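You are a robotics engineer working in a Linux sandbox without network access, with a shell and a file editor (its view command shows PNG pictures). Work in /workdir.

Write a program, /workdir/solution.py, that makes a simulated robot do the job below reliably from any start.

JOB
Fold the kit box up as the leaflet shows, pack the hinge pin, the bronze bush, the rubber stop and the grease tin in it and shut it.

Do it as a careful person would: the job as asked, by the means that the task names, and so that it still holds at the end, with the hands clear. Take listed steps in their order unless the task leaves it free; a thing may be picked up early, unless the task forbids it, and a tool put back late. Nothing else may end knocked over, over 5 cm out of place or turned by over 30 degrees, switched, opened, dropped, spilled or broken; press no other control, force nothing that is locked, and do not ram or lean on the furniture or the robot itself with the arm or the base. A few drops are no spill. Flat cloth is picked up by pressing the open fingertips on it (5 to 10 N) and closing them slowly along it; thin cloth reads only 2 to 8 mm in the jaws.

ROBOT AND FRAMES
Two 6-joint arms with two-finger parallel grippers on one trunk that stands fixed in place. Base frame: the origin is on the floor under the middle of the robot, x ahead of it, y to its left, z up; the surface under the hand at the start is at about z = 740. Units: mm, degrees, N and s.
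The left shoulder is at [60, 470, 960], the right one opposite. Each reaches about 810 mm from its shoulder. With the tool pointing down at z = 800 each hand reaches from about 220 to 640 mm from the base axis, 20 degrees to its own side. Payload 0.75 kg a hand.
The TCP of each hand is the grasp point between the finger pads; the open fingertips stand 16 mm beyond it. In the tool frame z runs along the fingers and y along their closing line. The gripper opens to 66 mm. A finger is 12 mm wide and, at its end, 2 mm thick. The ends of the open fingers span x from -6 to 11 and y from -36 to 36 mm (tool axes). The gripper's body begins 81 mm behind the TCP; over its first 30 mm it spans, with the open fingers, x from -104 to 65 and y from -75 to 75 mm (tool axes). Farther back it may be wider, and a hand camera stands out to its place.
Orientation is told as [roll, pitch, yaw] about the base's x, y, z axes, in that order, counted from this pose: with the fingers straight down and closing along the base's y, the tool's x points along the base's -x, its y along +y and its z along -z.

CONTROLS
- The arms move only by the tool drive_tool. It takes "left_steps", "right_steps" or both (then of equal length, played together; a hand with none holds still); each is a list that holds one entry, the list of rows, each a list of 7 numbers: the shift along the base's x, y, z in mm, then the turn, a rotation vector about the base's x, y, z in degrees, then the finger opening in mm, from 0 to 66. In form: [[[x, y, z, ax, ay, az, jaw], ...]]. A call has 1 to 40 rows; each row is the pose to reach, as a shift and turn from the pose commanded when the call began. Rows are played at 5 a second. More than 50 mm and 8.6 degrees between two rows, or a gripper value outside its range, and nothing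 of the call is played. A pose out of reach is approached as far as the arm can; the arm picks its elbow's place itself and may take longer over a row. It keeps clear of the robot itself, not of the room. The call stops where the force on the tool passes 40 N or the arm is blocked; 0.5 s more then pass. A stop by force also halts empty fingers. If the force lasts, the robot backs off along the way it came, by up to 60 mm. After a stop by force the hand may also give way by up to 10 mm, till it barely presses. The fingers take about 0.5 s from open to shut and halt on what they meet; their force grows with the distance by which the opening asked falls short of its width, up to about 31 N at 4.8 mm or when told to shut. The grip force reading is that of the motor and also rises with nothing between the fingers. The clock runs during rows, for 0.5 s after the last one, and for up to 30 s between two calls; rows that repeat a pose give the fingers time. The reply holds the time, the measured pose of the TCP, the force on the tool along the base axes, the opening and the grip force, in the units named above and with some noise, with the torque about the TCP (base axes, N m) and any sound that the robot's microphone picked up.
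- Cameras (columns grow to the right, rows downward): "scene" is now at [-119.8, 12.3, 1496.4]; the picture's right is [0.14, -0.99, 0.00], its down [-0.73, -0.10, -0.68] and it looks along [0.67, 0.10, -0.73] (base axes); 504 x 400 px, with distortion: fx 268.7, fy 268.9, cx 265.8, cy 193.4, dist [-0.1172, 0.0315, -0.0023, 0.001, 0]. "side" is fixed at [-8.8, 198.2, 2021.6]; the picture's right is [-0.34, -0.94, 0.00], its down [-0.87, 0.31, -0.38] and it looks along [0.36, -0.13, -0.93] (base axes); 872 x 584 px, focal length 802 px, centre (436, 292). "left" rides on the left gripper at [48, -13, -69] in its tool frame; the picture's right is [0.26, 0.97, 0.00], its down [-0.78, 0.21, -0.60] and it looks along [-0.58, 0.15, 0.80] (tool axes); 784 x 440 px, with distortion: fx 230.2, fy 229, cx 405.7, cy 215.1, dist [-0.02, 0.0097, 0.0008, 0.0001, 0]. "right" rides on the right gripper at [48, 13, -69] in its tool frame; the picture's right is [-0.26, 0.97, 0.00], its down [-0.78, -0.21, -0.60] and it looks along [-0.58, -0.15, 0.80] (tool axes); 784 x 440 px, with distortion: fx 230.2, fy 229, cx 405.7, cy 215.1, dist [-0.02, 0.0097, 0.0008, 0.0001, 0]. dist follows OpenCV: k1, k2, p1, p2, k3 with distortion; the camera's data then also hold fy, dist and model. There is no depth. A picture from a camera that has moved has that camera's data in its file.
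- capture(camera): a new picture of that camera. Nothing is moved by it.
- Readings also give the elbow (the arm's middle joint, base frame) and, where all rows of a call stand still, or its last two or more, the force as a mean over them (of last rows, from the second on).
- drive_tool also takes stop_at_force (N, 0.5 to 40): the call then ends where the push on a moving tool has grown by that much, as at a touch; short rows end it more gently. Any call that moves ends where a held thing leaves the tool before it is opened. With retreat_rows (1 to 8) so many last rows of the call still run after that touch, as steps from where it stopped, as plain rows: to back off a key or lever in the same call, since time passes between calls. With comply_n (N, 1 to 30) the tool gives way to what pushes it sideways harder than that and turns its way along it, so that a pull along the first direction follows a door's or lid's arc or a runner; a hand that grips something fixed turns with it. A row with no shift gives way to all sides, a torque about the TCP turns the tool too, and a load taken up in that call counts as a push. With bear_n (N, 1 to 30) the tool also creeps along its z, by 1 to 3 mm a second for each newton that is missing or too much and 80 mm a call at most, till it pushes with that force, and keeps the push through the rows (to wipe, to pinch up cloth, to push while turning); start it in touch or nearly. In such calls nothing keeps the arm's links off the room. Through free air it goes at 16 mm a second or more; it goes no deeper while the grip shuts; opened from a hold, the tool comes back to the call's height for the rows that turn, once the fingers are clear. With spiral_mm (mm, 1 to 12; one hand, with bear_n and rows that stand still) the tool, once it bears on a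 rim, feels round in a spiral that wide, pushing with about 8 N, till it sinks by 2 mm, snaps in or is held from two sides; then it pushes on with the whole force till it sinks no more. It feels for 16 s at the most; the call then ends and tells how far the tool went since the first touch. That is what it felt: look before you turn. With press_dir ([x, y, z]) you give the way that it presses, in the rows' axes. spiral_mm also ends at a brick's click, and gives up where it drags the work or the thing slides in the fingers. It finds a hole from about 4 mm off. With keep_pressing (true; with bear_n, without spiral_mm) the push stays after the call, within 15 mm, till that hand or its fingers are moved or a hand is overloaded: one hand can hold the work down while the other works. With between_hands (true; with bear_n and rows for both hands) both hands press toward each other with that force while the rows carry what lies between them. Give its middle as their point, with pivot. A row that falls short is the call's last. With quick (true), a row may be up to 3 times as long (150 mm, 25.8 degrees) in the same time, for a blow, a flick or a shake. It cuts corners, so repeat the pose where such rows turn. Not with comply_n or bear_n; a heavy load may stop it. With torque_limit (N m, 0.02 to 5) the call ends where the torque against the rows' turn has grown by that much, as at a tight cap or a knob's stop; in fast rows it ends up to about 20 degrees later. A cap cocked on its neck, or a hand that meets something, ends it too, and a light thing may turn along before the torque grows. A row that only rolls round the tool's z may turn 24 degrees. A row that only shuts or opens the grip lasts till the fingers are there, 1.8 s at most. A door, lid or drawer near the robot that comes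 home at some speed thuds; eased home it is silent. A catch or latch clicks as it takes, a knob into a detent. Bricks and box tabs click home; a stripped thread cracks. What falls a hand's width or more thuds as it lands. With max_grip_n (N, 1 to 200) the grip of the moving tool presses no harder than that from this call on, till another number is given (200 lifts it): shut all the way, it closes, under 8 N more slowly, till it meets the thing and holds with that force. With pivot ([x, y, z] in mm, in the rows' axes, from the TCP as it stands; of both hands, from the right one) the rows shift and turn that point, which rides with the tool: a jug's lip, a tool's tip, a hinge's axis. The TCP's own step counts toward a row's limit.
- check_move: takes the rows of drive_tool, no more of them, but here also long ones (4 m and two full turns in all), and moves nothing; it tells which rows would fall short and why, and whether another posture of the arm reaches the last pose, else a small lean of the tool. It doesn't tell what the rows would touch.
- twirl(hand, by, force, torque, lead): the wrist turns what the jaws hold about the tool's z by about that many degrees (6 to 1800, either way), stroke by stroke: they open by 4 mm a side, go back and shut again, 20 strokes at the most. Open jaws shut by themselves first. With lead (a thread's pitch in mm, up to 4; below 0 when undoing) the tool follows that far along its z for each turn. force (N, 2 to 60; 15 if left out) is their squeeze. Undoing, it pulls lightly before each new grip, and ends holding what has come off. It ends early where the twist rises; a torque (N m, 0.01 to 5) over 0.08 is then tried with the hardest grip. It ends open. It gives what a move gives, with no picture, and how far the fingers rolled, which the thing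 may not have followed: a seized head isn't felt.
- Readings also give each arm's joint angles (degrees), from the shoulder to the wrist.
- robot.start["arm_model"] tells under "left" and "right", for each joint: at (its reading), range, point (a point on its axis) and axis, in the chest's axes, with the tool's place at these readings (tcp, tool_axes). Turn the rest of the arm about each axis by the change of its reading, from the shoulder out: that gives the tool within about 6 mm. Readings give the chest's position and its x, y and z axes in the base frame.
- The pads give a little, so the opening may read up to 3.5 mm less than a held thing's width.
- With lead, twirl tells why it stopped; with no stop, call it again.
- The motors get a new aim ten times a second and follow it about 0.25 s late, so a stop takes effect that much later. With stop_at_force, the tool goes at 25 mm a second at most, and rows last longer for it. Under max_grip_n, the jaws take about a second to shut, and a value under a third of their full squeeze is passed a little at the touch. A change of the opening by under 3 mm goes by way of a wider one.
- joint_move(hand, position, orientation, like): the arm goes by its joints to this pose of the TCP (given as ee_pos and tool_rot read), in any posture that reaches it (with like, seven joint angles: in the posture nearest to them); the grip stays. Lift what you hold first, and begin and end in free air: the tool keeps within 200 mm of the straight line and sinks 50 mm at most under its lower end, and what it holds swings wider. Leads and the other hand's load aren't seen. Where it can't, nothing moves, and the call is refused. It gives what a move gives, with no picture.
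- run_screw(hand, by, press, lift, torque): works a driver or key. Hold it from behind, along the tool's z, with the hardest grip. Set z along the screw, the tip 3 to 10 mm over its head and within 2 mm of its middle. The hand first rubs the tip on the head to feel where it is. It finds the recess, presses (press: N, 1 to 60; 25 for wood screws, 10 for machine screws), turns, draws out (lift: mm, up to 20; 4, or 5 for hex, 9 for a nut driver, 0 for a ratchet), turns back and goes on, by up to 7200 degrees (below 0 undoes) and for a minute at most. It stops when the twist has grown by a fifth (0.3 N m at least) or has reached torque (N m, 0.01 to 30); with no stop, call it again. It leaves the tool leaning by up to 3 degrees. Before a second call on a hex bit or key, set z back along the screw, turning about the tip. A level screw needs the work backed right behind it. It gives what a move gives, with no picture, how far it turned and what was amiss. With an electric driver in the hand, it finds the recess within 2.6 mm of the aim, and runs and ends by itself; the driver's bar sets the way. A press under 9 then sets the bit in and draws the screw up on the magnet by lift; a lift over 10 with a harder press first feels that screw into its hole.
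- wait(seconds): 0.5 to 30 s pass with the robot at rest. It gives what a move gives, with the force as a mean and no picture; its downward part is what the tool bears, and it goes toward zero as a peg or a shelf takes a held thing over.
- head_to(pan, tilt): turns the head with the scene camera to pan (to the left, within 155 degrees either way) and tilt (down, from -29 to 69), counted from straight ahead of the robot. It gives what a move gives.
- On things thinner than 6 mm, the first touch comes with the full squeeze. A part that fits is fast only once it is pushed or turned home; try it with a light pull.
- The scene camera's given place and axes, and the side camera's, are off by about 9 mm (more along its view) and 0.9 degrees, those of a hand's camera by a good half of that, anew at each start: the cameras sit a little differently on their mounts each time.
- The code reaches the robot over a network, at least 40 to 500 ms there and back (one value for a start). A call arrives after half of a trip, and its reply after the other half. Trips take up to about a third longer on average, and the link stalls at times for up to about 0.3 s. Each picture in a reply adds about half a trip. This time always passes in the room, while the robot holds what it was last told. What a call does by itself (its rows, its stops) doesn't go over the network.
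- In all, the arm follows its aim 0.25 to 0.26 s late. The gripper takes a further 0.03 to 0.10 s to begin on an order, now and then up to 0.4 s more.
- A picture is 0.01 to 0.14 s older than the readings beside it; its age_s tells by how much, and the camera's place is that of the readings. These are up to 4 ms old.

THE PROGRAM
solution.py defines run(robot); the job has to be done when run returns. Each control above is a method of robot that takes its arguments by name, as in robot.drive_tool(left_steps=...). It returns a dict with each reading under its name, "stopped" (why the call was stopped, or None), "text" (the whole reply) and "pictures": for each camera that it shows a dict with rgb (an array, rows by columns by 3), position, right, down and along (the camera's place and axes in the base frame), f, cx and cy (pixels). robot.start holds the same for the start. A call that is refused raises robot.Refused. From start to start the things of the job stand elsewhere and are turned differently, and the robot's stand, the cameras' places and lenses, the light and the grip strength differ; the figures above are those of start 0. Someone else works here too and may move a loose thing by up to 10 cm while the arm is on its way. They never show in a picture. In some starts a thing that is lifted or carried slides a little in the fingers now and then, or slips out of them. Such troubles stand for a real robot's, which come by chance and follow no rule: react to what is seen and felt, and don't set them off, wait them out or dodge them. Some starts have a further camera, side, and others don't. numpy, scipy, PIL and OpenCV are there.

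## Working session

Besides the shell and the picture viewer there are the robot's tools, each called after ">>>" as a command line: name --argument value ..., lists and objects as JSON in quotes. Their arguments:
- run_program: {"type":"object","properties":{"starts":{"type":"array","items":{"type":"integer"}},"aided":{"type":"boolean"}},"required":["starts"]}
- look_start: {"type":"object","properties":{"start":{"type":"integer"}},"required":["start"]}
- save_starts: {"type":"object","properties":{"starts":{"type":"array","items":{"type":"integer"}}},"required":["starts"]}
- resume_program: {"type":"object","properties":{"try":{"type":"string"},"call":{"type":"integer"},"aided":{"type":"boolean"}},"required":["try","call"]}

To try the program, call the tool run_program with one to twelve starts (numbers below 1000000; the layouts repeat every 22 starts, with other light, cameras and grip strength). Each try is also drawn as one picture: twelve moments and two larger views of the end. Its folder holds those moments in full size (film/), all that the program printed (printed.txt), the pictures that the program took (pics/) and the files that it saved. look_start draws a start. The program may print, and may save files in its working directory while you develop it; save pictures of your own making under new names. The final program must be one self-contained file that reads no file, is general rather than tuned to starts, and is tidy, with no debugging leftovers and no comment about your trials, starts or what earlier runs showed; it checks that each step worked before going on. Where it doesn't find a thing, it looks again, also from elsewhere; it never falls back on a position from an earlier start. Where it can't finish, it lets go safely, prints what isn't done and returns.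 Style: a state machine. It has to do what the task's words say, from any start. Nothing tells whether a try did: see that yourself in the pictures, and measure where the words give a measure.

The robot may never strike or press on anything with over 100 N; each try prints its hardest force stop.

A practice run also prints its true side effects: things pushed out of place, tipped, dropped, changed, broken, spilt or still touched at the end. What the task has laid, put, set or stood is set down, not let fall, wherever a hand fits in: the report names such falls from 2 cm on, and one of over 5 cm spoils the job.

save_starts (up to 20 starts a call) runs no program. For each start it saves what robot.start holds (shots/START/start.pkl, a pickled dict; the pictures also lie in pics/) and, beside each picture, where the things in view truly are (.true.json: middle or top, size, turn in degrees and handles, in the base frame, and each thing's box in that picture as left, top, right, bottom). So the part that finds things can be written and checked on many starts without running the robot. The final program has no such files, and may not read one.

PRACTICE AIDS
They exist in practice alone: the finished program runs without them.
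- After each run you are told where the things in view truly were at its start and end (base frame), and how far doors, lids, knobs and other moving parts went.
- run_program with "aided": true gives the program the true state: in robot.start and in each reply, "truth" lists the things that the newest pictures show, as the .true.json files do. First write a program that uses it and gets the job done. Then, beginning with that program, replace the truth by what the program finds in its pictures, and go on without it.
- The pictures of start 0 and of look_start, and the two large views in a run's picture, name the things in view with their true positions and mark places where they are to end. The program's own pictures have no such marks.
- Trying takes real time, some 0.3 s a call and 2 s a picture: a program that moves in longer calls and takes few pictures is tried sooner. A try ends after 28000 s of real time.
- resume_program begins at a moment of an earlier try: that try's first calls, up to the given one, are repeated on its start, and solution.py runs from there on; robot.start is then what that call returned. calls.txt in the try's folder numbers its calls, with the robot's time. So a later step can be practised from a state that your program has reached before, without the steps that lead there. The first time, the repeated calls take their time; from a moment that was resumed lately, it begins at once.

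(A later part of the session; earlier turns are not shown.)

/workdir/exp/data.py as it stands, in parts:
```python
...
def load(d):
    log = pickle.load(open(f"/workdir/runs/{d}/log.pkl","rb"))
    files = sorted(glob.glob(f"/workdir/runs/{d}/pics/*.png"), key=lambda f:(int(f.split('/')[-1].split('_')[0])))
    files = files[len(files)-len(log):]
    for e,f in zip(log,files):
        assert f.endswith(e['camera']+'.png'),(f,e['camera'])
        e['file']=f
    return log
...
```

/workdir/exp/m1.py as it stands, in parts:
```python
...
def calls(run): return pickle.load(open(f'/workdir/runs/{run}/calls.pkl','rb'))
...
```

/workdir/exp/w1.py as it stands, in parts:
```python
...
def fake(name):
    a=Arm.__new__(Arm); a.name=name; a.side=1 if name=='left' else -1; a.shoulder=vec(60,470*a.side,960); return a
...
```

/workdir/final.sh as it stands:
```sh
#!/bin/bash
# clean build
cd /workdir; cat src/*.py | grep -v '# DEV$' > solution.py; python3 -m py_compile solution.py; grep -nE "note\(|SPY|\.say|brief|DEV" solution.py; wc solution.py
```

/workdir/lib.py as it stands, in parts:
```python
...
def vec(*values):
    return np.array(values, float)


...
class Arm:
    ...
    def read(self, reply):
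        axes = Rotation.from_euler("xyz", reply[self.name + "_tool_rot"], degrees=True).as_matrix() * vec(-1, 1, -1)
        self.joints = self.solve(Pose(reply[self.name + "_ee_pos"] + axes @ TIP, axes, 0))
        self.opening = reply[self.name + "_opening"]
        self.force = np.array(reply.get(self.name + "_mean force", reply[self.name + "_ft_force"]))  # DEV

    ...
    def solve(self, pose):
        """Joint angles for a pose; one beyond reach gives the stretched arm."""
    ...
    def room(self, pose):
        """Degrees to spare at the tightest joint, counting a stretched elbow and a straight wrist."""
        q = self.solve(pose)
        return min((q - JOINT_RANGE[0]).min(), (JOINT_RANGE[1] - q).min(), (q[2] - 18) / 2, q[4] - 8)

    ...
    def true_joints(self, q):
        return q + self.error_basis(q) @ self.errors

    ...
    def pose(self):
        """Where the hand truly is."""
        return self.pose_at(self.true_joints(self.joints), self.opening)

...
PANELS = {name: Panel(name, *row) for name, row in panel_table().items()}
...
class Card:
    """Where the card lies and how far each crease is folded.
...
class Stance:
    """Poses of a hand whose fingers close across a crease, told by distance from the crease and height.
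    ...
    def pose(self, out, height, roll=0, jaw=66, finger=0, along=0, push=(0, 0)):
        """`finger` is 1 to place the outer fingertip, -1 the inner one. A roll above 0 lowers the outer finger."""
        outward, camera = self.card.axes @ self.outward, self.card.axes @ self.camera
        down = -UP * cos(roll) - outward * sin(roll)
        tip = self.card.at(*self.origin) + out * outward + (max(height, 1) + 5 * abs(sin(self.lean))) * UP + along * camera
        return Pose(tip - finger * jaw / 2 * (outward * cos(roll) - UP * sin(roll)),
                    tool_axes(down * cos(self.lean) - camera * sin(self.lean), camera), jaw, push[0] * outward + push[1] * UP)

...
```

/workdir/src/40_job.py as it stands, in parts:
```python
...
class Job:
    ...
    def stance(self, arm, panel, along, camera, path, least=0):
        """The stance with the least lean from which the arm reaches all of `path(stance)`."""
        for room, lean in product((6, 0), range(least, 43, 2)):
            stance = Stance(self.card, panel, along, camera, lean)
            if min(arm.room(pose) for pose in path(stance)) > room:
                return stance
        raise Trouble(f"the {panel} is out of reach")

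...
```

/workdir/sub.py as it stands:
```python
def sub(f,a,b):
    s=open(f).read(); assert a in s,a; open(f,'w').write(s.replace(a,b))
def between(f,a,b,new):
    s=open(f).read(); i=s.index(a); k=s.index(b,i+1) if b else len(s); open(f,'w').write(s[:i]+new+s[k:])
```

```bash
cd /workdir; cp -r src bak/src_064; for d in runs/064_*; do echo $d; grep -E -A3 "^open.* est [6-9][0-9] " $d/notes.txt | grep -v '^--' | sed -E 's/^open.*est/open/; s/ +/ /g; s/#[0-9]+ //' | cut -c1-100 | paste -d'|' - - - - ; grep -E "^(TROUBLE|END|SETTLE)" $d/notes.txt | cut -c1-70; done
```

```text
runs/064_start23
open 78 41 0 box 409,49,180 lid=-2 nw=80|shut j55 [-1.5 -0.2 1.1] box 409,49,-180 back=41 flap=3 lid=0 nw=84|wing j6 [ 2.4 -1.7 0.1] box 409,50,-180 back=43 lid=-2 nw=172|== newiin0@532 408,51,1 back=39 flap=2 nw=94
open 81 39 -1 box 407,51,-180 fw=79|shut j54 [ 2.5 -0.3 -0.8] box 407,52,180 fw=81|wing j6 [ 0.8 -0.4 -1.4] box 407,52,180 fw=172 lid=-1|== fawiin0@574 405,53,0 fw=94
END DONE t=1404 real=2109 #742 box 403,60,179 ffe=90 fw=94 flap=86 fro
runs/064_start26
open 79 41 1 box 404,55,-178 lid=-1 nw=80|shut j15 [-4. 3.1 3. ] box 404,55,-178 back=50 flap=-2 lid=-5 nw=157|wing j4 [2.6 1. 0.7] box 407,58,-176 back=44 lid=-3 nw=172|== newiin0@539 413,54,4 lid=-3 nw=100
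open 78 39 -0 box 406,59,-176 back=40 fw=77|shut j53 [ 0.2 -0.1 -0.9] box 406,59,-176 fw=80|wing j4 [-5.8 3.5 1.9] box 405,58,-177 back=37 fw=172|== fawiin0@586 411,54,2 flap=4 fw=97
TROUBLE the fingers missed the rubber stop
SETTLE 415 [6.2 2.4 3.2 1.1]
SETTLE 489 [5.7 3.1 0.9]
TROUBLE stopped in row 1 (left hand): the held thing left the tool; th
END DONE t=1584 real=2308 #775 box 405,62,-178 ffe=90 fs=90 fw=97 flap
runs/064_start30
open 79 42 -0 box 426,-42,-4 flap=-4 lid=-2 nw=80|shut j55 [-2.5 0.6 0.3] box 426,-42,-4 flap=3 nw=84|wing j6 [ 0.2 -0.2 0. ] box 426,-42,-4 lid=-0 nw=172|== newiin0@498 426,-42,-4 back=38 nw=93
open 80 39 -1 box 425,-43,-3 fw=79|shut j54 [ 0.9 -1. -0.4] box 425,-43,-3 fw=82|wing j6 [-1. -1. 0.1] box 425,-43,-3 fw=172 lid=-0|== fawiin0@539 425,-42,-3 fw=95
SETTLE 654 [3.5 2.7 2.1 5.1]
END DONE t=1347 real=1948 #709 box 420,-50,-2 back=88 ffe=90 flap=85 f
runs/064_start36
open 77 42 -0 box 407,-51,-1 lid=-2 nw=78|shut j54 [-3.3 -0.3 1.1] box 407,-51,-1 flap=3 nw=85|wing j5 [1.9 0.3 0.2] box 407,-51,-1 lid=-0 nw=172|== newiin0@496 411,-48,-0 back=39 flap=2 nw=95
open 80 40 -1 box 406,-52,-1 back=40 fw=79|shut j53 [ 0.6 1.3 -1.5] box 406,-52,-1 fw=83|wing j6 [-1. -0.8 0.3] box 406,-52,-1 fw=172 lid=-0|== fawiin0@539 410,-49,0 fw=94
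SETTLE 632 [4.1 6.3 4.  1.1]
END DONE t=1458 real=2082 #708 box 402,-61,-1 ffe=90 fw=94 flap=86 fro
runs/064_start37
open 75 42 -1 box 413,-33,-2 nw=76|shut j55 [-1.9 1.4 -2.7] box 412,-33,-2 flap=-0 lid=-2 nw=80|wing j6 [ 2.1 1.1 -1.7] box 412,-34,-3 nw=172|== newiin0@512 417,-35,-3 back=40 flap=-2 nw=95
open 79 40 -1 box 410,-35,-2 back=40 fw=80|shut j53 [-0.1 0.2 -0.7] box 410,-36,-2 fw=83|wing j6 [-3.2 -1.7 0.3] box 410,-36,-2 fw=172 lid=-1|== fawiin0@558 414,-37,-2 flap=4 fw=94
SETTLE 104 [2.9 2.1 3.7 5.8]
SETTLE 397 [8.5 1.4]
END DONE t=1498 real=2101 #734 box 403,-43,0 back=88 ffe=90 flap=86 fr
runs/064_start38
open 80 42 0 box 400,-51,-1 lid=-2 nw=80|shut j54 [-2.6 -0.1 1. ] box 400,-52,-1 nw=84|wing j5 [ 4.9 0.7 -0.5] box 400,-53,-2 nw=172|== newiin0@521 409,-52,-2 back=40 nw=95
open 80 41 -1 box 398,-54,-1 fw=80 lid=-2|shut j53 [-0.7 0.2 -0.9] box 398,-54,-1 fw=83|wing j5 [-5. -2.5 0.3] box 396,-54,0 fw=172 lid=-1|== fawiin0@564 404,-53,-0 nw=97 fw=97
SETTLE 675 [2.7 2.  7.9 1.6]
END DONE t=1595 real=2169 #731 box 393,-62,2 ffe=90 fs=89 fw=98 flap=8
runs/064_start39
open 79 41 1 box 412,-47,-1 flap=-3 lid=-2 nw=80|shut j54 [-1.9 1.3 -3.7] box 412,-47,-1 back=45 nw=84|wing j5 [ 3. 0.1 -1.6] box 413,-48,-1 nw=172|== newiin0@492 414,-46,-1 back=40 flap=0 nw=95
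open 78 40 -0 box 411,-48,-1 fw=78|shut j52 [-0.1 -0.2 -1.4] box 411,-48,-1 back=41 fw=82|wing j5 [-4.7 -3.1 1.6] box 410,-48,-1 back=38 fw=172|== fawiin0@534 412,-46,-1 fw=95
END DONE t=1320 real=2022 #693 box 402,-55,1 back=88 fs=90 fw=96 flap=
runs/064_start40
open 79 43 -1 box 413,-63,-2 lid=-2 nw=79|shut j54 [-0.3 0.2 0.9] box 412,-63,-3 flap=3 nw=84|wing j6 [ 4.1 1.4 -1.1] box 413,-64,-3 nw=172|== newiin0@484 414,-56,-2 back=40 nw=96
open 79 39 -2 box 412,-65,-3 back=40 fw=78|shut j52 [-0.6 -0.8 -0.5] box 412,-65,-3 fw=81|wing j5 [-3.9 -2.3 1.2] box 411,-65,-3 fw=172 lid=-0|== fawiin0@526 412,-58,-2 back=37 fw=95
END DONE t=1346 real=1916 #690 box 407,-71,-2 ffe=90 fs=90 fw=95 flap=
runs/064_start41
open 79 42 -1 box 426,-48,1 lid=-2 nw=80|shut j54 [-3. 0.1 0. ] box 426,-49,0 flap=2 lid=0 nw=85| . !474: stopped in row 5 (left hand): the held thing left the tool|wing j4 [ 4.1 2.2 -0.2] box 427,-55,-2 nw=172
open 78 42 -1 box 429,-57,-4 back=43 fw=79|shut j54 [ 0.7 -1.6 0.2] box 428,-57,-4 fw=82| . !519: stopped in row 6 (left hand): the held thing left the tool|wing j4 [-3.2 0.4 0. ] box 428,-63,-2 fw=172 lid=-2
END DONE t=1280 real=1831 #679 box 426,-69,1 ffe=90 fw=98 flap=86 fron
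runs/064_start42
open 79 42 -1 box 417,-52,-6 lid=-2 nw=79|shut j54 [-1. -0.6 1.3] box 417,-53,-6 back=42 flap=3 nw=84|wing j5 [4.5 0.2 0.2] box 417,-53,-6 nw=172|== newiin0@479 420,-54,-6 back=39 nw=96
open 81 39 -0 box 416,-52,-6 fw=80 lid=-2|shut j53 [ 0.8 -1. 1.1] box 416,-53,-6 fw=85|wing j5 [-5.6 -2. 2.9] box 415,-52,-5 fw=172 lid=0|== fawiin0@521 419,-53,-5 fw=97
SETTLE 63 [2.1 2.2 2.5 5.1]
TROUBLE a pose was out of reach
SETTLE 632 [3.  2.7 2.  5.5]
END DONE t=1423 real=2092 #687 box 411,-62,-5 ffe=90 fs=90 fw=96 flap=
runs/064_start43
open 77 43 -1 box 423,-53,-4 lid=-2 nw=79|shut j54 [-2.1 0. 0.4] box 423,-54,-5 flap=1 nw=84|wing j5 [ 3.7 0.6 -0.1] box 424,-54,-5 nw=172|== newiin0@484 421,-53,-5 back=38 nw=95
open 78 39 -0 box 423,-54,-5 fw=79|shut j54 [ 1.4 -1.3 1.1] box 423,-54,-5 fw=82|wing j5 [-5.4 -4.6 4.1] box 422,-54,-4 fw=172|== fawiin0@524 420,-53,-4 back=35 fw=96
SETTLE 178 [2.1 3.3 5.5 1.7]
SETTLE 363 [2.1 2.  2.9 5.1]
SETTLE 445 [2.9 3.  3.  5.3]
END DONE t=1289 real=1884 #684 box 419,-59,-4 ffe=90 fw=96 flap=85 fro
runs/064_start53
open 78 41 0 box 416,-35,-1 flap=-3 nw=80|shut j8 [ 4.3 -1.6 4.2] box 416,-35,-2 back=51 flap=2 nw=141|wing j3 [ 6.8 -1.1 1.8] box 421,-40,-5 back=44 nw=172|== newiin0@481 425,-39,-6 flap=1 nw=101
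open 79 43 -1 box 420,-40,-5 fw=79|shut j53 [ 0.9 -0.5 1.9] box 419,-40,-5 fw=83|wing j4 [-4.5 -0.7 0.5] box 418,-40,-4 fw=172|== fawiin0@528 422,-39,-4 fw=96
TROUBLE the fingers missed the hinge pin
END DONE t=1414 real=2053 #721 box 416,-47,-4 ffe=90 flap=86 front=90 
```

```bash
cd /workdir && grep -B6 -A6 "out of reach" runs/064_start42/notes.txt | cut -c1-260; grep -B4 "TROUBLE a pose" runs/063_start27/notes.txt | cut -c1-260; sed -n 305,425p src/40_job.py
```

```text
cal [-0.5  0.1 -1.   0.  -0.1  0. ] 1.2
[7, 7] [446.9  -8.1  16.9] [(array([-2.3,  0.1,  0.1,  5.8,  0.6,  0.7,  0. ,  0. ,  0. , -0. , -0. , -0.2,  0. , -0. , -0.1, -0.1, -0.1, -0.1]), array([ 0.9,  0.4, -2.4,  0.4, -0.4,  0.4]), array([-0. , -0.1,  0.2,  0.1, -0.1, -0.1])), (array([-0.4, -0.3,  0.
== cafo0@0 447,-7,17 
== pafo0@43 447,-7,17 
SETTLE 63 [2.1 2.2 2.5 5.1]
== bowire0@52 424,-53,2 
!80: right hand out of reach, approached as far as the arm can: row 3 (row 3: joint 2 at its end (1 is at the shoulder); short by 10.0 mm and 1.0 degrees)
TROUBLE a pose was out of reach
== fasilo0@75 414,-54,-1 
  . 6 |+3 -12 dh-3.3 F26 |+3 -8 dh-2.6 F25  38.4
== fasilo1@88 416,-54,-2 fs=11
  . 6 |+5 -11 dh-3.3 F22 |+3 -4 dh-2.6 F20  44.2
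== fasilo2@104 414,-57,-4 fs=19
  . 0 |+6 -11 dh-3.3 F28 |-2 -11 dh-3.5 F27  51.5
SETTLE 65 [5.4 3.5 1.7]
== bowire0@52 424,59,-3 
SETTLE 86 [2.5 2.2 5.3 6.3]
!87: left hand out of reach, approached as far as the arm can: row 3 (row 3: joint 2 at its end (1 is at the shoulder); short by 11.0 mm and 1.0 degrees)
TROUBLE a pose was out of reach
                pose = touch(arm, spots[arm])
                track.append(pose.pushing(forces[arm] * (0.3 * unit(pose.tip - track[-1].tip) - UP)))
        self.body.play(tracks)
        for _ in range(3):
            self.body.play({arm: [arm.goal.pushing(arm.goal.push + 0.7 * arm.force_for(arm.miss() * LEVEL) * LEVEL)] for arm in arms})
        self.withdraw(*arms)

    def slide(self, place):
        """Slides the box by its front wall."""
        arm, stance = self.front_arm, Stance(self.card, "front", 0, -U, 15)
        self.come_near({arm: stance.pose(-3.5, 30, 0, 30)})
        self.descend(arm, arm.eased(stance.pose(-3.5, 30, 0, 30)))
        self.body.move(arm, [arm.goal.with_jaw(0)], rest=4, max_grip_n=12)
        self.card.state[:3] = place
        self.body.move(arm, [arm.eased(stance.pose(-3.5, 30, 0, 0))], step=10)
        self.body.move(arm, [arm.goal.with_jaw(30)], rest=2, max_grip_n=200)
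        self.withdraw(arm)

    def bring_to_place(self):
        if self.locked:
            self.slide(self.workplace)
        else:
            self.drag()

    # ------------------------------------------------------------ folding

    def loosen(self, panel, along, camera):
        """Pinches a flat panel's edge against a finger that presses beyond its crease, and rolls the hand to lift it."""
        arm, body, start, level = self.arm_for(panel), self.body, PANELS[panel].depth - 62, 3.0
        stance = self.stance(arm, panel, along, camera, lambda s: [s.pose(start, -15, roll, 66, -1) for roll in (level, -36)])

        def pinch(inner, roll, span):
            return stance.pose(inner, 3.5, roll, span, -1, push=(0, np.interp(roll, (-36, -15), (-16, -21))))

        self.come_near({arm: pinch(start, level, 66)})
        self.hold(arm, pinch(start, level, 66), 21)
        t = self.brief(arm, stance)  # DEV
        body.play({arm: [arm.goal.with_jaw(53)] * 4}, max_grip_n=11)
        t += self.brief(arm, stance)  # DEV
        inner, span = stance.place(arm.pose, -1)[0], arm.opening
        rolls = np.r_[level - 1, 1, 0, -2:-37:-2.6]
        body.play({arm: [pinch(inner, roll, span - roll ** 2 / 260).with_jaw(38 if roll < 1 else 53) for roll in rolls]})
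        note("  .", stance.lean, t, arm.opening)  # DEV
        body.move(arm, [arm.pose.with_jaw(arm.opening + 6)], max_grip_n=200)
        self.withdraw(arm)

    def fold_side(self, side, spot):
        """Folds a loosened side far enough over, and for long enough, that it springs back to upright."""
        arm, helper, last = self.front_arm, self.lid_arm, 154

        def poses(stance):
            return [stance.pose(stance.panel.depth + 6, 4, 0, 66, 1)] + side_path(stance, np.r_[24:last - 5:14.5, last, last, last])

        stance = self.stance(arm, side, -15, -V, poses, 20)
        self.come_near({helper: self.holding(helper, *spot), arm: poses(stance)[0]})
        path = poses(stance)
        hold = self.steadying(helper, *spot, path, {side: last})
        self.hold(helper, hold, against=1.5 * unit((path[6].tip - hold.tip) * LEVEL))
        SPY.stance = stance  # DEV
        self.descend(arm, path[0])
        self.body.follow(arm, path[1:], most=20)
        self.body.wait(12)
        self.say(f"over {stance.lean}", arm, stance)  # DEV
        self.body.move(arm, side_path(stance, np.linspace(last, last / 2, 6)), step=10)
        self.body.move(arm, [stance.pose(-15, 36, 0, 30, -1), stance.pose(8, 36, 0, 20, -1)], step=8)
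        self.withdraw(arm)
        self.withdraw(helper)

    def fold_ear(self, ear, spot, last, dwell):
        arm, poses = self.arm_for(ear), partial(ear_path, first=self.card[ear], last=last)
        helper, camera = self.other(arm), self.own_side(arm)
        stance = self.stance(arm, PANELS[ear].parent, 73 * camera[1], camera, poses, 22)
        self.come_near({arm: poses(stance)[0], helper: self.holding(helper, *spot)})
        path = poses(stance)
        self.hold(helper, self.steadying(helper, *spot, path))
        self.descend(arm, path[0])
        SPY.stance = stance  # DEV
        self.body.follow(arm, path[1:])
        self.body.wait(dwell)
        self.say(f"ear {stance.lean}", arm, stance)  # DEV
        self.body.move(arm, path[:-7:-1], step=10, rest=0)
        self.withdraw(arm)
        self.withdraw(helper)

    def hold_for_front(self):
        """One hand holds the floor down while the other pushes both sides quite upright."""
        arm, helper, stance = self.front_arm, self.lid_arm, Stance(self.card, "front", 0, -U, 0)
        self.come_near({arm: raise_path(stance)[0], helper: self.holding(helper, 0, 50)})
        self.hold(helper, self.holding(helper, 0, 50), against=self.card.axes @ V * -2)
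        SPY.stance = None  # DEV
        for side in (1, -1):
            self.swing({arm: stance.pose(-25, 75, 35, 0, along=128 * side)})
            self.descend(arm, stance.pose(-25, 32, 35, 0, along=128 * side))
            self.body.follow(arm, [stance.pose(-25, 32, 35, 0, along=way * side) for way in (108, 101, 101)])
            self.body.move(arm, [stance.pose(-25, height, 35, 0, along=120 * side) for height in (32, 75)])
        SPY.stance = stance  # DEV
        return stance

    def raise_front(self, stance):
        arm, path = self.front_arm, raise_path(stance)
        self.swing({arm: path[0].shifted(75 * UP)})
        self.descend(arm, path[0])
        self.say("stood", arm, stance)  # DEV
        self.body.follow(arm, path)
        self.body.move(arm, [stance.pose(20, 85, 35, 0), stance.pose(75, 75, 35, 0), stance.pose(80, 110, 35, 66)])
        self.look([arm], [FRONT_RAISED])
        self.say("raised", arm, stance)  # DEV

    def crease_rim(self, stance):
        arm, path = self.front_arm, brake_path(stance)
        self.body.move(arm, [stance.pose(55, 105, 35, 66), stance.pose(48, 60, 35, 66), path[0].with_jaw(66)])
        self.body.settle(arm)
        self.body.move(arm, path[:1], rest=4)
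        self.say("  . shut", arm, stance)  # DEV
        self.body.follow(arm, path[1:], only=UP)
        self.body.wait(5)
        self.say("dwelt", arm, stance)  # DEV
        self.body.move(arm, [path[3].pushing(), path[3].pushing().with_jaw(66)], rest=2)
        self.body.move(arm, [stance.pose(45, 100, 10, 66), stance.pose(80, 110, 35, 66)])
        self.look([arm], [RIM_CREASED])
        self.say("free", arm, stance)  # DEV
```

```bash
cd /workdir && python3 - <<'P'
import pickle,numpy as np,glob,re,collections
np.set_printoptions(suppress=True,precision=1,linewidth=200)
for d,n,a in (('runs/064_start42',80,'right'),('runs/063_start27',87,'left')):
    for c in pickle.load(open(d+'/calls.pkl','rb')):
        c=c[a]
        if n-3<=c['n']<=n+14 and c['q'][1]>50: print(c['n'],c['q'],c['cmd'],c['F'],c['jaw'])
st=collections.defaultdict(list)
for f in sorted(glob.glob('runs/05[2-6]*/notes.txt')+glob.glob('runs/06*/notes.txt')):
    L=open(f).read().split('\n')
    for i,l in enumerate(L):
        m=re.match(r'== fasilo(\d).*?(fs=(\d+))?$',l)
        if m:
            for k in range(i-1,i-4,-1):
                p=re.match(r'  \. (\d+) \|',L[k])
                if p: st[int(p[1])].append((int(m[1]),int(m[3] or 0))); break
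for k in sorted(st): print(k,st[k])
P
```

```text
79 [ 35.4  68.6  31.    5.6  81.1 -54.1] [ 35.7  68.2  30.6   5.8  81.1 -54.5] [-1.5 -1.6  2.2] 65.8
80 [ 35.4  68.2  33.3   5.5  79.  -54.4] [ 35.7  71.5  32.1   5.3  80.5 -54.6] [-1.4  0.1 19. ] 65.2
81 [ 35.5  68.3  33.1   5.5  79.2 -54.4] [ 35.4  66.8  32.6   5.6  79.  -54.4] [-6.6 -6.1 18. ] 65.5
82 [ 35.   62.4  35.2   5.   87.9 -54.7] [ 34.5  60.4  26.7   5.2  90.5 -53.6] [ 0.2  0.3 -5.3] 65.8
92 [ 35.7  63.   42.4   5.7  75.1 -52.5] [ 35.9  62.4  42.4   6.1  74.9 -52.9] [1.7 1.6 3.5] 65.8
93 [ 35.7  63.4  42.8   5.7  74.5 -52.8] [ 35.9  65.7  43.9   5.5  74.4 -53. ] [-13.2  -9.6  26. ] 65.2
94 [ 35.6  63.3  43.    5.6  74.  -52.9] [ 35.9  65.7  43.9   5.5  74.4 -53. ] [-1.6 -1.9 24.9] 60.5
84 [ 35.3  68.4  32.8   5.7  76.  -59.6] [ 35.5  66.6  31.6   5.8  76.7 -59.9] [ 17.9 -12.2  -1.5] 65.8
85 [ 35.3  67.5  32.3   5.8  76.6 -59.6] [ 35.5  67.2  30.8   5.8  76.9 -59.8] [-16.5  12.4   2.4] 66.0
86 [ 35.3  67.8  32.6   5.8  75.9 -59.6] [ 35.5  66.6  31.6   5.8  76.7 -59.9] [10.3 -6.5 -0.1] 66.0
87 [ 35.4  68.3  33.    5.5  75.4 -59.7] [ 35.5  70.9  33.2   5.3  76.1 -60. ] [-2.6  1.6 18. ] 65.6
88 [ 34.5  61.2  37.9   5.2  82.  -60.4] [ 34.5  60.6  26.    5.2  87.1 -58.8] [-0.1  0.  -4.5] 66.0
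89 [ 34.6  61.2  37.6   5.1  82.1 -60.3] [ 34.5  60.6  26.    5.2  87.1 -58.8] [ 1.  -1.3 -4.9] 66.0
100 [ 34.8  62.4  44.7   7.8  69.2 -59.9] [ 35.   61.6  43.8   8.   69.3 -60. ] [-9.6  6.5  2.6] 66.0
101 [ 34.8  62.8  42.8   8.   70.2 -60. ] [ 35.   61.6  42.9   7.9  69.5 -59.8] [-9.2  6.9  2.2] 66.0
0 [(0, 7), (1, 14), (2, 19), (0, 10), (1, 17), (2, 21), (0, 10), (1, 17), (0, 5), (1, 15), (2, 21), (0, 6), (0, 6), (1, 16), (2, 20), (1, 19), (0, 6), (1, 15)]
2 [(0, 8), (1, 16), (1, 13), (0, 12), (1, 19), (0, 12), (1, 21), (0, 11), (1, 19), (0, 9), (1, 17), (1, 17), (0, 9), (1, 18), (1, 20), (3, 21), (1, 20), (0, 8), (1, 18), (2, 18), (0, 13)]
4 [(1, 20), (2, 19), (2, 20), (0, 5), (2, 21), (1, 16), (1, 18), (0, 15), (0, 5), (1, 14), (0, 10), (2, 18), (1, 21), (0, 7), (1, 15), (0, 13), (1, 18), (0, 7), (1, 14), (3, 16), (0, 8), (1, 16)]
6 [(0, 14), (0, 7), (1, 14), (1, 17), (0, 12), (1, 19), (1, 19), (0, 7), (0, 8), (0, 9), (1, 15), (0, 14), (0, 11), (1, 19), (0, 4), (2, 21), (1, 16), (2, 17), (1, 12), (0, 7), (1, 11), (2, 19), (0, 13), (1, 20)]
8 [(0, 12), (1, 15), (1, 16), (1, 18), (2, 18), (1, 17), (0, 6), (1, 15), (0, 7), (1, 13), (2, 19), (1, 18), (1, 14), (0, 8), (2, 20), (0, 10), (1, 12), (0, 14), (1, 19), (1, 16), (0, 6), (1, 15), (2, 22), (0, 5), (1, 13), (2, 20), (2, 16), (0, 3), (2, 14), (1, 9), (2, 16), (1, 16), (1, 15), (1, 19), (1, 3), (2, 6), (1, 18)]
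10 [(0, 10), (0, 10), (0, 9), (0, 11), (2, 18), (0, 7), (1, 17), (0, 4), (0, 3), (1, 19), (0, 6), (0, 5), (1, 9), (1, 6), (0, 4), (0, 9), (0, 11), (0, 0), (0, 0), (1, 6), (3, 19)]
12 [(0, 0), (1, 11), (0, 10), (0, 5), (1, 15), (1, 13), (0, 10), (1, 16), (0, 3), (0, 12), (1, 14), (0, 11), (0, 13), (0, 8)]
14 [(1, 17), (2, 20), (2, 14)]
```

```bash
cd /workdir && cat > exp/o2.py <<'P'
import sys; sys.path.insert(0,'/workdir')
from lib import *
from w1 import fake
import glob
arm=fake('left')
rows=[]
for f in sorted(glob.glob('/workdir/runs/05[89]*/log.pkl')+glob.glob('/workdir/runs/06[2-4]*/log.pkl')):
    e=pickle.load(open(f,'rb'))[-1]
    for n in('left','right'):
        a=fake(n); a.errors=e['arms'][n][2]; q=vec(35,68,33,5,78,-55)
        d=a.true_joints(q)-q; rows.append(np.r_[d,a.errors[:6]])
        if abs(d[1])>2.5: print(f[14:26],n,d,a.errors[:6])
print(np.std(rows,0),np.mean(rows,0),np.abs(rows).max(0))
P
cd exp && python3 o2.py 2>&1 | tail -20; grep -n "\.room(" ../src/*.py | cut -c1-170
```

```text
[1.1 0.3 0.4 2.7 1.5 2.7 1.1 0.4 0.3 2.7 1.5 2.7] [-0.2  0.  -0.3  0.2 -0.2 -0.2 -0.2  0.4 -0.3  0.2 -0.1 -0.2] [2.5 0.7 1.2 7.7 3.  8.9 2.5 1.3 1.1 7.7 3.  8.9]
../src/40_job.py:74:                if arm.room(pose) < 5:
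../src/40_job.py:246:            if min(arm.room(pose) for pose in path(stance)) > room:
../src/40_job.py:272:            clear = min(worker.query(points, distance_upper_bound=40)[0].min() - 10, *raised, 3 * arm.room(pose), 14)
../src/40_job.py:295:        spots = {arm: max(choices, key=lambda v: min(12, arm.room(touch(arm, v)), gap_to_plinth(touch(arm, v))))
../src/40_job.py:515:        room = min(arm.room(pose), arm.room(pose.shifted(30 * UP)))
```

```bash
cd /workdir/exp && cat > o3.py <<'P'
import sys; sys.path.insert(0,'/workdir')
from lib import *
from w1 import fake
arm=fake('right')
for place in ((412,-54,-1.5),(420,-54,0),(424,-53,2),(430,-54,-1.5),(431,-35,3),(412,-31,4),(424,-59,3)):
    c=Card(*place,1); start=PANELS['far side'].depth-62
    print(place,[round(min(arm.room(Stance(c,'far side',-60,-V,l).pose(start,0,r,66,-1)) for r in (3,-36)),1) for l in range(0,31,2)])
    print('   q2', [round(arm.solve(Stance(c,'far side',-60,-V,l).pose(start,0,3,66,-1))[1],1) for l in range(0,31,2)])
P
python3 o3.py | sed 's/np.float64(\([^)]*\))/\1/g'
```

```text
(412, -54, -1.5) [2.4, 4.3, 6.0, 7.5, 8.8, 10.0, 10.2, 7.4, 4.5, 1.7, -1.0, -3.5, -5.1, -4.4, -2.2, 0.4]
   q2 [67.6, 65.7, 64.0, 62.5, 61.2, 60.0, 58.9, 58.0, 57.2, 56.4, 55.8, 55.2, 54.7, 54.3, 54.0, 53.7]
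(420, -54, 0) [-3.5, -0.2, 2.1, 3.9, 5.5, 6.9, 8.1, 6.6, 3.7, 0.8, -2.1, -4.9, -7.3, -5.2, -2.4, 0.4]
   q2 [73.5, 70.2, 67.9, 66.1, 64.5, 63.1, 61.9, 60.9, 60.0, 59.1, 58.4, 57.8, 57.3, 56.8, 56.4, 56.1]
(424, -53, 2) [-9.3, -9.3, -3.0, -0.1, 1.9, 3.6, 5.0, 5.7, 2.9, 0.0, -2.8, -5.5, -6.6, -4.3, -1.6, -3.2]
   q2 [79.3, 79.3, 73.0, 70.1, 68.1, 66.4, 65.0, 63.8, 62.7, 61.8, 61.0, 60.4, 59.8, 59.3, 58.9, 58.5]
(430, -54, -1.5) [-9.3, -3.8, -0.5, 1.9, 3.7, 5.3, 6.6, 7.7, 4.7, 1.8, -1.1, -3.9, -6.7, -6.2, -3.4, -0.6]
   q2 [79.3, 73.8, 70.5, 68.1, 66.3, 64.7, 63.4, 62.2, 61.1, 60.2, 59.4, 58.8, 58.2, 57.7, 57.2, 56.9]
(431, -35, 3) [-9.3, -9.2, -9.3, -9.3, -9.3, -9.4, -5.6, -2.2, -0.0, 1.6, -0.3, -2.7, -4.2, -3.9, -2.1, 0.3]
   q2 [79.3, 79.2, 79.3, 79.3, 79.3, 79.4, 75.6, 72.2, 70.0, 68.4, 67.1, 66.0, 65.1, 64.3, 63.7, 63.1]
(412, -31, 4) [-9.3, -9.3, -9.3, -9.3, -2.8, -0.2, 1.8, 3.4, 4.1, 1.3, -1.5, -4.1, -5.9, -4.9, -2.4, 0.2]
   q2 [79.3, 79.3, 79.3, 79.3, 72.8, 70.2, 68.2, 66.6, 65.3, 64.2, 63.3, 62.4, 61.7, 61.1, 60.6, 60.2]
(424, -59, 3) [-9.3, -6.1, -2.0, 0.5, 2.4, 3.9, 5.2, 4.5, 1.7, -1.1, -3.8, -6.0, -5.5, -3.1, -0.4, -1.3]
   q2 [79.3, 76.1, 72.0, 69.5, 67.6, 66.1, 64.8, 63.6, 62.6, 61.8, 61.0, 60.4, 59.8, 59.4, 59.0, 58.7]
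```

```bash
cd /workdir && python3 - <<'P'
from sub import *
sub('src/40_job.py','product((6, 0), range(least, 43, 2))','product((6, 4, 2, 0), range(least, 43, 2))')
P
./final.sh; python3 -m pyflakes solution.py 2>&1 | head; python3 - <<'P'
import ast,re,collections
s=open('/workdir/solution.py').read(); t=ast.parse(s)
words=collections.Counter(re.findall(r'\w+',s))
for n in ast.walk(t):
    if isinstance(n,(ast.FunctionDef,ast.ClassDef)) and words[n.name]<2: print('unused def',n.name)
    if isinstance(n,ast.Name) and isinstance(n.ctx,ast.Store) and words[n.id]<2: print('unused name',n.id)
    if isinstance(n,ast.Attribute) and isinstance(n.ctx,ast.Store) and words[n.attr]<2: print('unused attr',n.attr)
    if isinstance(n,(ast.Import,ast.ImportFrom)):
        for a in n.names:
            if words[(a.asname or a.name)]<2: print('unused import',a.name)
    if isinstance(n,ast.FunctionDef):
        loads={x.id for x in ast.walk(n) if isinstance(x,ast.Name) and isinstance(x.ctx,ast.Load)}
        for x in ast.walk(n):
            if isinstance(x,ast.Name) and isinstance(x.ctx,ast.Store) and x.id not in loads and x.id!='_': print('unused local',n.name,x.id)
        for a in n.args.args:
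            if a.arg not in loads and a.arg!='self': print('unused arg',n.name,a.arg)
print(max(map(len,s.split('\n'))))
P
grep -nE "open\(|pickle|truth|print\(|# " solution.py; sed -n 1,60p solution.py
```

```text
  2016  12081 100225 solution.py
python3.13: No module named pyflakes
unused def __getitem__
unused def __setitem__
139
59:# ---------------------------------------------------------------- arms
320:# ---------------------------------------------------------------- the card
517:# ---------------------------------------------------------------- the parts
572:# ---------------------------------------------------------------- clearances
639:# ---------------------------------------------------------------- seeing
848:# ---------------------------------------------------------------- following the card
967:# ---------------------------------------------------------------- finding things
1075:# ---------------------------------------------------------------- folding moves
1257:# ---------------------------------------------------------------- the job
1308:    # ------------------------------------------------------------ looking
1413:    # ------------------------------------------------------------ getting about
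1500:    # ------------------------------------------------------------ holding and shifting the card
1579:    # ------------------------------------------------------------ folding
1739:    # ------------------------------------------------------------ carrying parts
1862:    # ------------------------------------------------------------ shutting
1915:# ---------------------------------------------------------------- the state machine
2002:        print("Not done:", ", ".join(state.goal for state in self.states))
2010:                print(f"{self.state.goal}: {trouble}")
"""Folds the kit box as its leaflet shows, packs the four parts and shuts the lid."""
import re
from collections import Counter, namedtuple
from copy import copy
from functools import partial
from itertools import product

import cv2
import numpy as np
from scipy.ndimage import map_coordinates
from scipy.spatial import cKDTree
from scipy.spatial.distance import cdist
from scipy.spatial.transform import Rotation

TABLE = 740.0
UP = np.array([0.0, 0.0, 1.0])
LEVEL = np.array([1.0, 1.0, 0.0])
RAD = np.pi / 180


class Trouble(Exception):
    """A step of the job could not be done."""


def vec(*values):
    return np.array(values, float)


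def unit(v):
    return np.asarray(v, float) / np.linalg.norm(v, axis=-1, keepdims=True)


def sin(degrees):
    return np.sin(degrees * RAD)


def cos(degrees):
    return np.cos(degrees * RAD)


def turn(rotvec):
    """Rotation matrix of a rotation vector in degrees."""
    return cv2.Rodrigues(np.asarray(rotvec, float) * RAD)[0]


def rotvec(matrix):
    return Rotation.from_matrix(matrix).as_rotvec(degrees=True)


def sample(image, pixels):
    return map_coordinates(image, [pixels[..., 1], pixels[..., 0]], order=1, mode="nearest")


def block(xs, ys, zs, spacing=18):
    axes = [np.linspace(low, high, int((high - low) / spacing) + 2) for low, high in (xs, ys, zs)]
    return np.stack(np.meshgrid(*axes), -1).reshape(-1, 3)


# ---------------------------------------------------------------- arms
```

```bash
cd /workdir && sed -n 110,200p src/20_card.py; cat src/22_parts.py src/25_room.py | grep -v '# DEV$'
```

```text
        return 0 if panel == "floor" else self[panel] + self.slope(PANELS[panel].parent)

    def is_free(self, crease):
        """Whether a crease can move: it has been folded and is not held."""
        return self[crease] != 0 and crease not in self.fixed

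    def folded(self, angles=()):
        """A copy with some creases at other angles."""
        other = copy(self)
        other.state = self.state.copy()
        for crease in set(angles) - set(self.fixed):
            other[crease] = angles[crease]
        return other

    def moved(self, place):
        other = self.folded()
        other.state[:3] = place
        return other

    def stiffened(self):
        other = self.folded()
        other.fixed = tuple(CREASES)
        return other

    @property
    def axes(self):
        return turn(UP * self.state[2]) * vec(1, self.hand, 1)

    def at(self, u, v, height):
        """Base-frame place of a point given from the floor's middle and above the table."""
        return vec(*self.state[:2], TABLE) + self.axes @ vec(u, v, height)

    def local(self, point):
        return (point - self.at(0, 0, 0)) @ self.axes

    def frames(self):
        """For each panel the (matrix, shift) that takes its flat coordinates to the base frame."""
        frames = {"floor": (self.axes, self.at(0, 0, HALF))}
        for name, angle in zip(CREASES, self.state[3:]):
            panel = PANELS[name]
            matrix, shift = frames[panel.parent]
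            fold = turn(panel.axis * angle)
            frames[name] = (matrix @ fold, shift + matrix @ (panel.crease - fold @ panel.crease))
        return frames

    def point(self, name, u, v, lift=0.0):
        matrix, shift = self.frames()[name]
        return matrix @ vec(u, v, lift) + shift

    def edges(self):
        """Edge points, their outward normals and their panels' face normals in the base frame."""
        matrices, shifts = (np.array(x)[EDGE_OWNER] for x in zip(*self.frames().values()))
        return (np.einsum("nij,nj->ni", matrices, EDGE_POINTS) + shifts,
                np.einsum("nij,nj->ni", matrices, EDGE_NORMALS), matrices[:, :, 2])

    def surface(self):
        return np.vstack([PANELS[name].grid @ matrix.T + shift for name, (matrix, shift) in self.frames().items()])

    def walls(self):
        """The corners of each panel that stands up."""
        return [PANELS[name].corners @ matrix.T + shift for name, (matrix, shift) in self.frames().items() if self.slope(name) > 30]

    def hits(self, eye, points, margin=0.0):
        """Per panel and point: how far beyond the point the sight line meets that panel (inf if not)."""
        rays = points - eye
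        distance = np.linalg.norm(rays, axis=1)
        beyond = []
        for name, (matrix, shift) in self.frames().items():
            origin, way = (eye - shift) @ matrix, rays @ matrix
            reach = -origin[2] / (way[:, 2] + 1e-9)
            met = PANELS[name].covers(origin + reach[:, None] * way, margin) & (reach > 0)
            beyond.append(np.where(met, (reach - 1) * distance, np.inf))
        return np.array(beyond)

    def motions(self, points, owner):
        """How the points move per unit of each state variable."""
        moves = np.zeros((len(self.state), len(points), 3))
        moves[0, :, 0] = moves[1, :, 1] = 1
        moves[2] = np.cross(UP, points - self.at(0, 0, 0)) * RAD
        frames = self.frames()
        for index, name in enumerate(PANELS):
            mine = owner == index
            while name != "floor":
                panel, (matrix, shift) = PANELS[name], frames[name]
                moves[3 + CREASES.index(name), mine] = self.hand * RAD * np.cross(
                    matrix @ panel.axis, points[mine] - matrix @ panel.crease - shift)
                name = panel.parent
        return moves


# ---------------------------------------------------------------- the parts

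PART_MIDDLE = 10.0
LEAST_HOLD = 12.0


def ring(radius, height):
    return np.array([(radius * cos(angle), radius * sin(angle), height) for angle in range(0, 360, 20)])


class Part:
    """A thing to pack.

    `tone` is a measure of colour that is higher on the `patches` of the part than around them; they look
    the same after a turn by `period`. `spot` is its place in the box: ahead of and to the left of the floor's middle."""

    def __init__(self, name, length, width, patches, period, tone, spot):
        self.name, self.length, self.width, self.spot = name, length, width, spot
        self.patches, self.period, self.tone = patches, period, tone
        self.middle, self.heading, self.packed, self.mistaken = None, 0.0, False, []

    def lose(self):
        """The part is not where it seemed to be."""
        self.mistaken.append(self.middle)
        self.middle = None

    def points(self):
        box = block((-self.length / 2, self.length / 2), (-self.width / 2, self.width / 2), (-8, 12), spacing=8)
        if self.length == self.width:
            box = box[np.hypot(box[:, 0], box[:, 1]) < self.width / 2 + 2]
        return box @ turn(UP * self.heading).T + self.middle

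    def holds(self):
        """The headings across which the fingers can take it, each with the width they meet."""
        if self.length == self.width:
            return [(heading, self.width) for heading in range(0, 360, 20)]
        return [(self.heading + by, width) for by, width in zip((0, 90, 180, 270), (self.width, self.length) * 2) if width < 56]


def warmth(red, blue):
    return 3 * np.maximum(red - 1.4 * blue, 0)


def kit_parts():
    """The tones take red and blue as multiples of the table's."""
    return [Part("hinge pin", 84, 18, [block((-38, 40), (-4.5, 4.5), (4, 4)), block((35, 43), (-14, 14), (8, 8))], 360,
                 lambda red, blue: 1.5 * np.log(np.maximum(blue - warmth(red, blue), 0.77)), (-24, -29)),
            Part("bronze bush", 34, 34, [np.vstack([ring(17, -8), ring(12.5, 10)])], 1,
                 lambda red, blue: 1.5 * np.clip((red - blue) / (red + blue + 0.15), 0.1, 1), (50, -30)),
            Part("rubber stop", 52, 34, [block((-25, 25), (-16, 16), (-10, 10))], 180,
                 lambda red, blue: -1.3 * np.log(np.clip(red + warmth(red, blue), 0.3, 1)), (-30, 23)),
            Part("grease tin", 46, 46, [ring(20.5, 10)], 1,
                 lambda red, blue: np.log(np.maximum(blue - warmth(red, blue), 0.95)), (40, 23))]


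# ---------------------------------------------------------------- clearances

PLINTH_FRONT, PLINTH_TOP = 180, 881
PLINTH = block((0, PLINTH_FRONT - 35), (-530, 530), (PLINTH_TOP, PLINTH_TOP), spacing=50)
FINGER_SECTIONS = ((16, (-1, 9.3), (0, 1.5)), (-22, (-14, 17), (3, 16)), (-45, (-21, 22), (5, 27)), (-78, (-33, 28), (5, 31)))


def finger_points():
    depth, widths, thickness = (np.array(column)[::-1] for column in zip(*FINGER_SECTIONS))
    return np.array([(x, np.interp(z, depth, y), z) for z in np.arange(16, -79, -4.0) for y in thickness.T
                     for x in np.linspace(*(np.interp(z, depth, w) for w in widths.T), 3)])


FINGER = finger_points()
HAND_BODY = np.vstack([block((-38, 22), (-75, 75), (-110, -81)), block((-104, -45), (-22, 22), (-138, -100)),
                       block((-22, 22), (-30, 30), (-218, -110)), block((38, 64), (-24, 24), (-90, -64))])


def hand_points(pose):
    """Points on the fingers and on the gripper's body, in the base frame."""
    finger = FINGER + vec(0, pose.jaw / 2, 0)
    return [points @ pose.axes.T + pose.tcp for points in (np.vstack([finger, finger * vec(1, -1, 1)]), HAND_BODY)]


def arm_pieces(arm):
    """Point clouds of the two fingers, the gripper's body, the forearm and the upper arm."""
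    fingers, palm = hand_points(arm.pose)
    joints, girth = arm.chain(arm.joints)[0], block(*[(-30, 30)] * 3, spacing=99)
    return [*np.split(fingers, 2), palm] + [np.vstack([girth + joints[a], girth + joints[b]]) for a, b in ((2, 4), (1, 2))]


def gap_to_plinth(pose):
    points = np.vstack(hand_points(pose))
    return np.maximum(points[:, 0] - PLINTH_FRONT, points[:, 2] - PLINTH_TOP).min()


def gaps_to_card(points, card):
    """The least distance of the points from each panel's surface."""
    gaps = {}
    for name, (matrix, shift) in card.frames().items():
        panel, local = PANELS[name], (points - shift) @ matrix
        outside = (local @ panel.normals.T - (panel.corners * panel.normals).sum(1)).max(1)
        gaps[name] = np.hypot(np.maximum(outside, 0), local[:, 2]).min() - HALF
    return gaps


def swung(arm, end, obstacles, load=0):
    """A track on which the wrist turns the way its joints allow, lifted over the obstacles.

    `load` is the radius of what the fingers hold."""
    start = arm.goal
    first, last = arm.solve(start), arm.solve(end)
    count = max(steps_between(start, end, 30, 6.5), int(np.ceil(np.abs(last - first).max() / 9)))
    track, lifts = [], []
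    for part in np.arange(count + 1) / count:
        pose = arm.pose_at(first + part * (last - first), end.jaw)
        off = start.tip + part * (end.tip - start.tip) - pose.tip
        pose = pose.shifted(vec(min(0, off[0]), 0, max(0, off[2])))
        points = np.vstack([*hand_points(pose), pose.tip + block((-load, load), (-load, load), (-min(load, 8), 0))])
        over = cdist(points[:, :2], obstacles[:, :2]) < 22
        margin = np.where(points[:, 2:] > pose.tip[2] + 30, 22, 14)
        track.append(pose)
        lifts.append(np.max((obstacles[:, 2] + margin - points[:, 2:]) * over, initial=0))
    lifted = [arm.eased(pose.shifted(UP * max(lifts[max(0, i - 1):i + 2]))) for i, pose in enumerate(track)]
    return straight(start, lifted + [end], 40)
```

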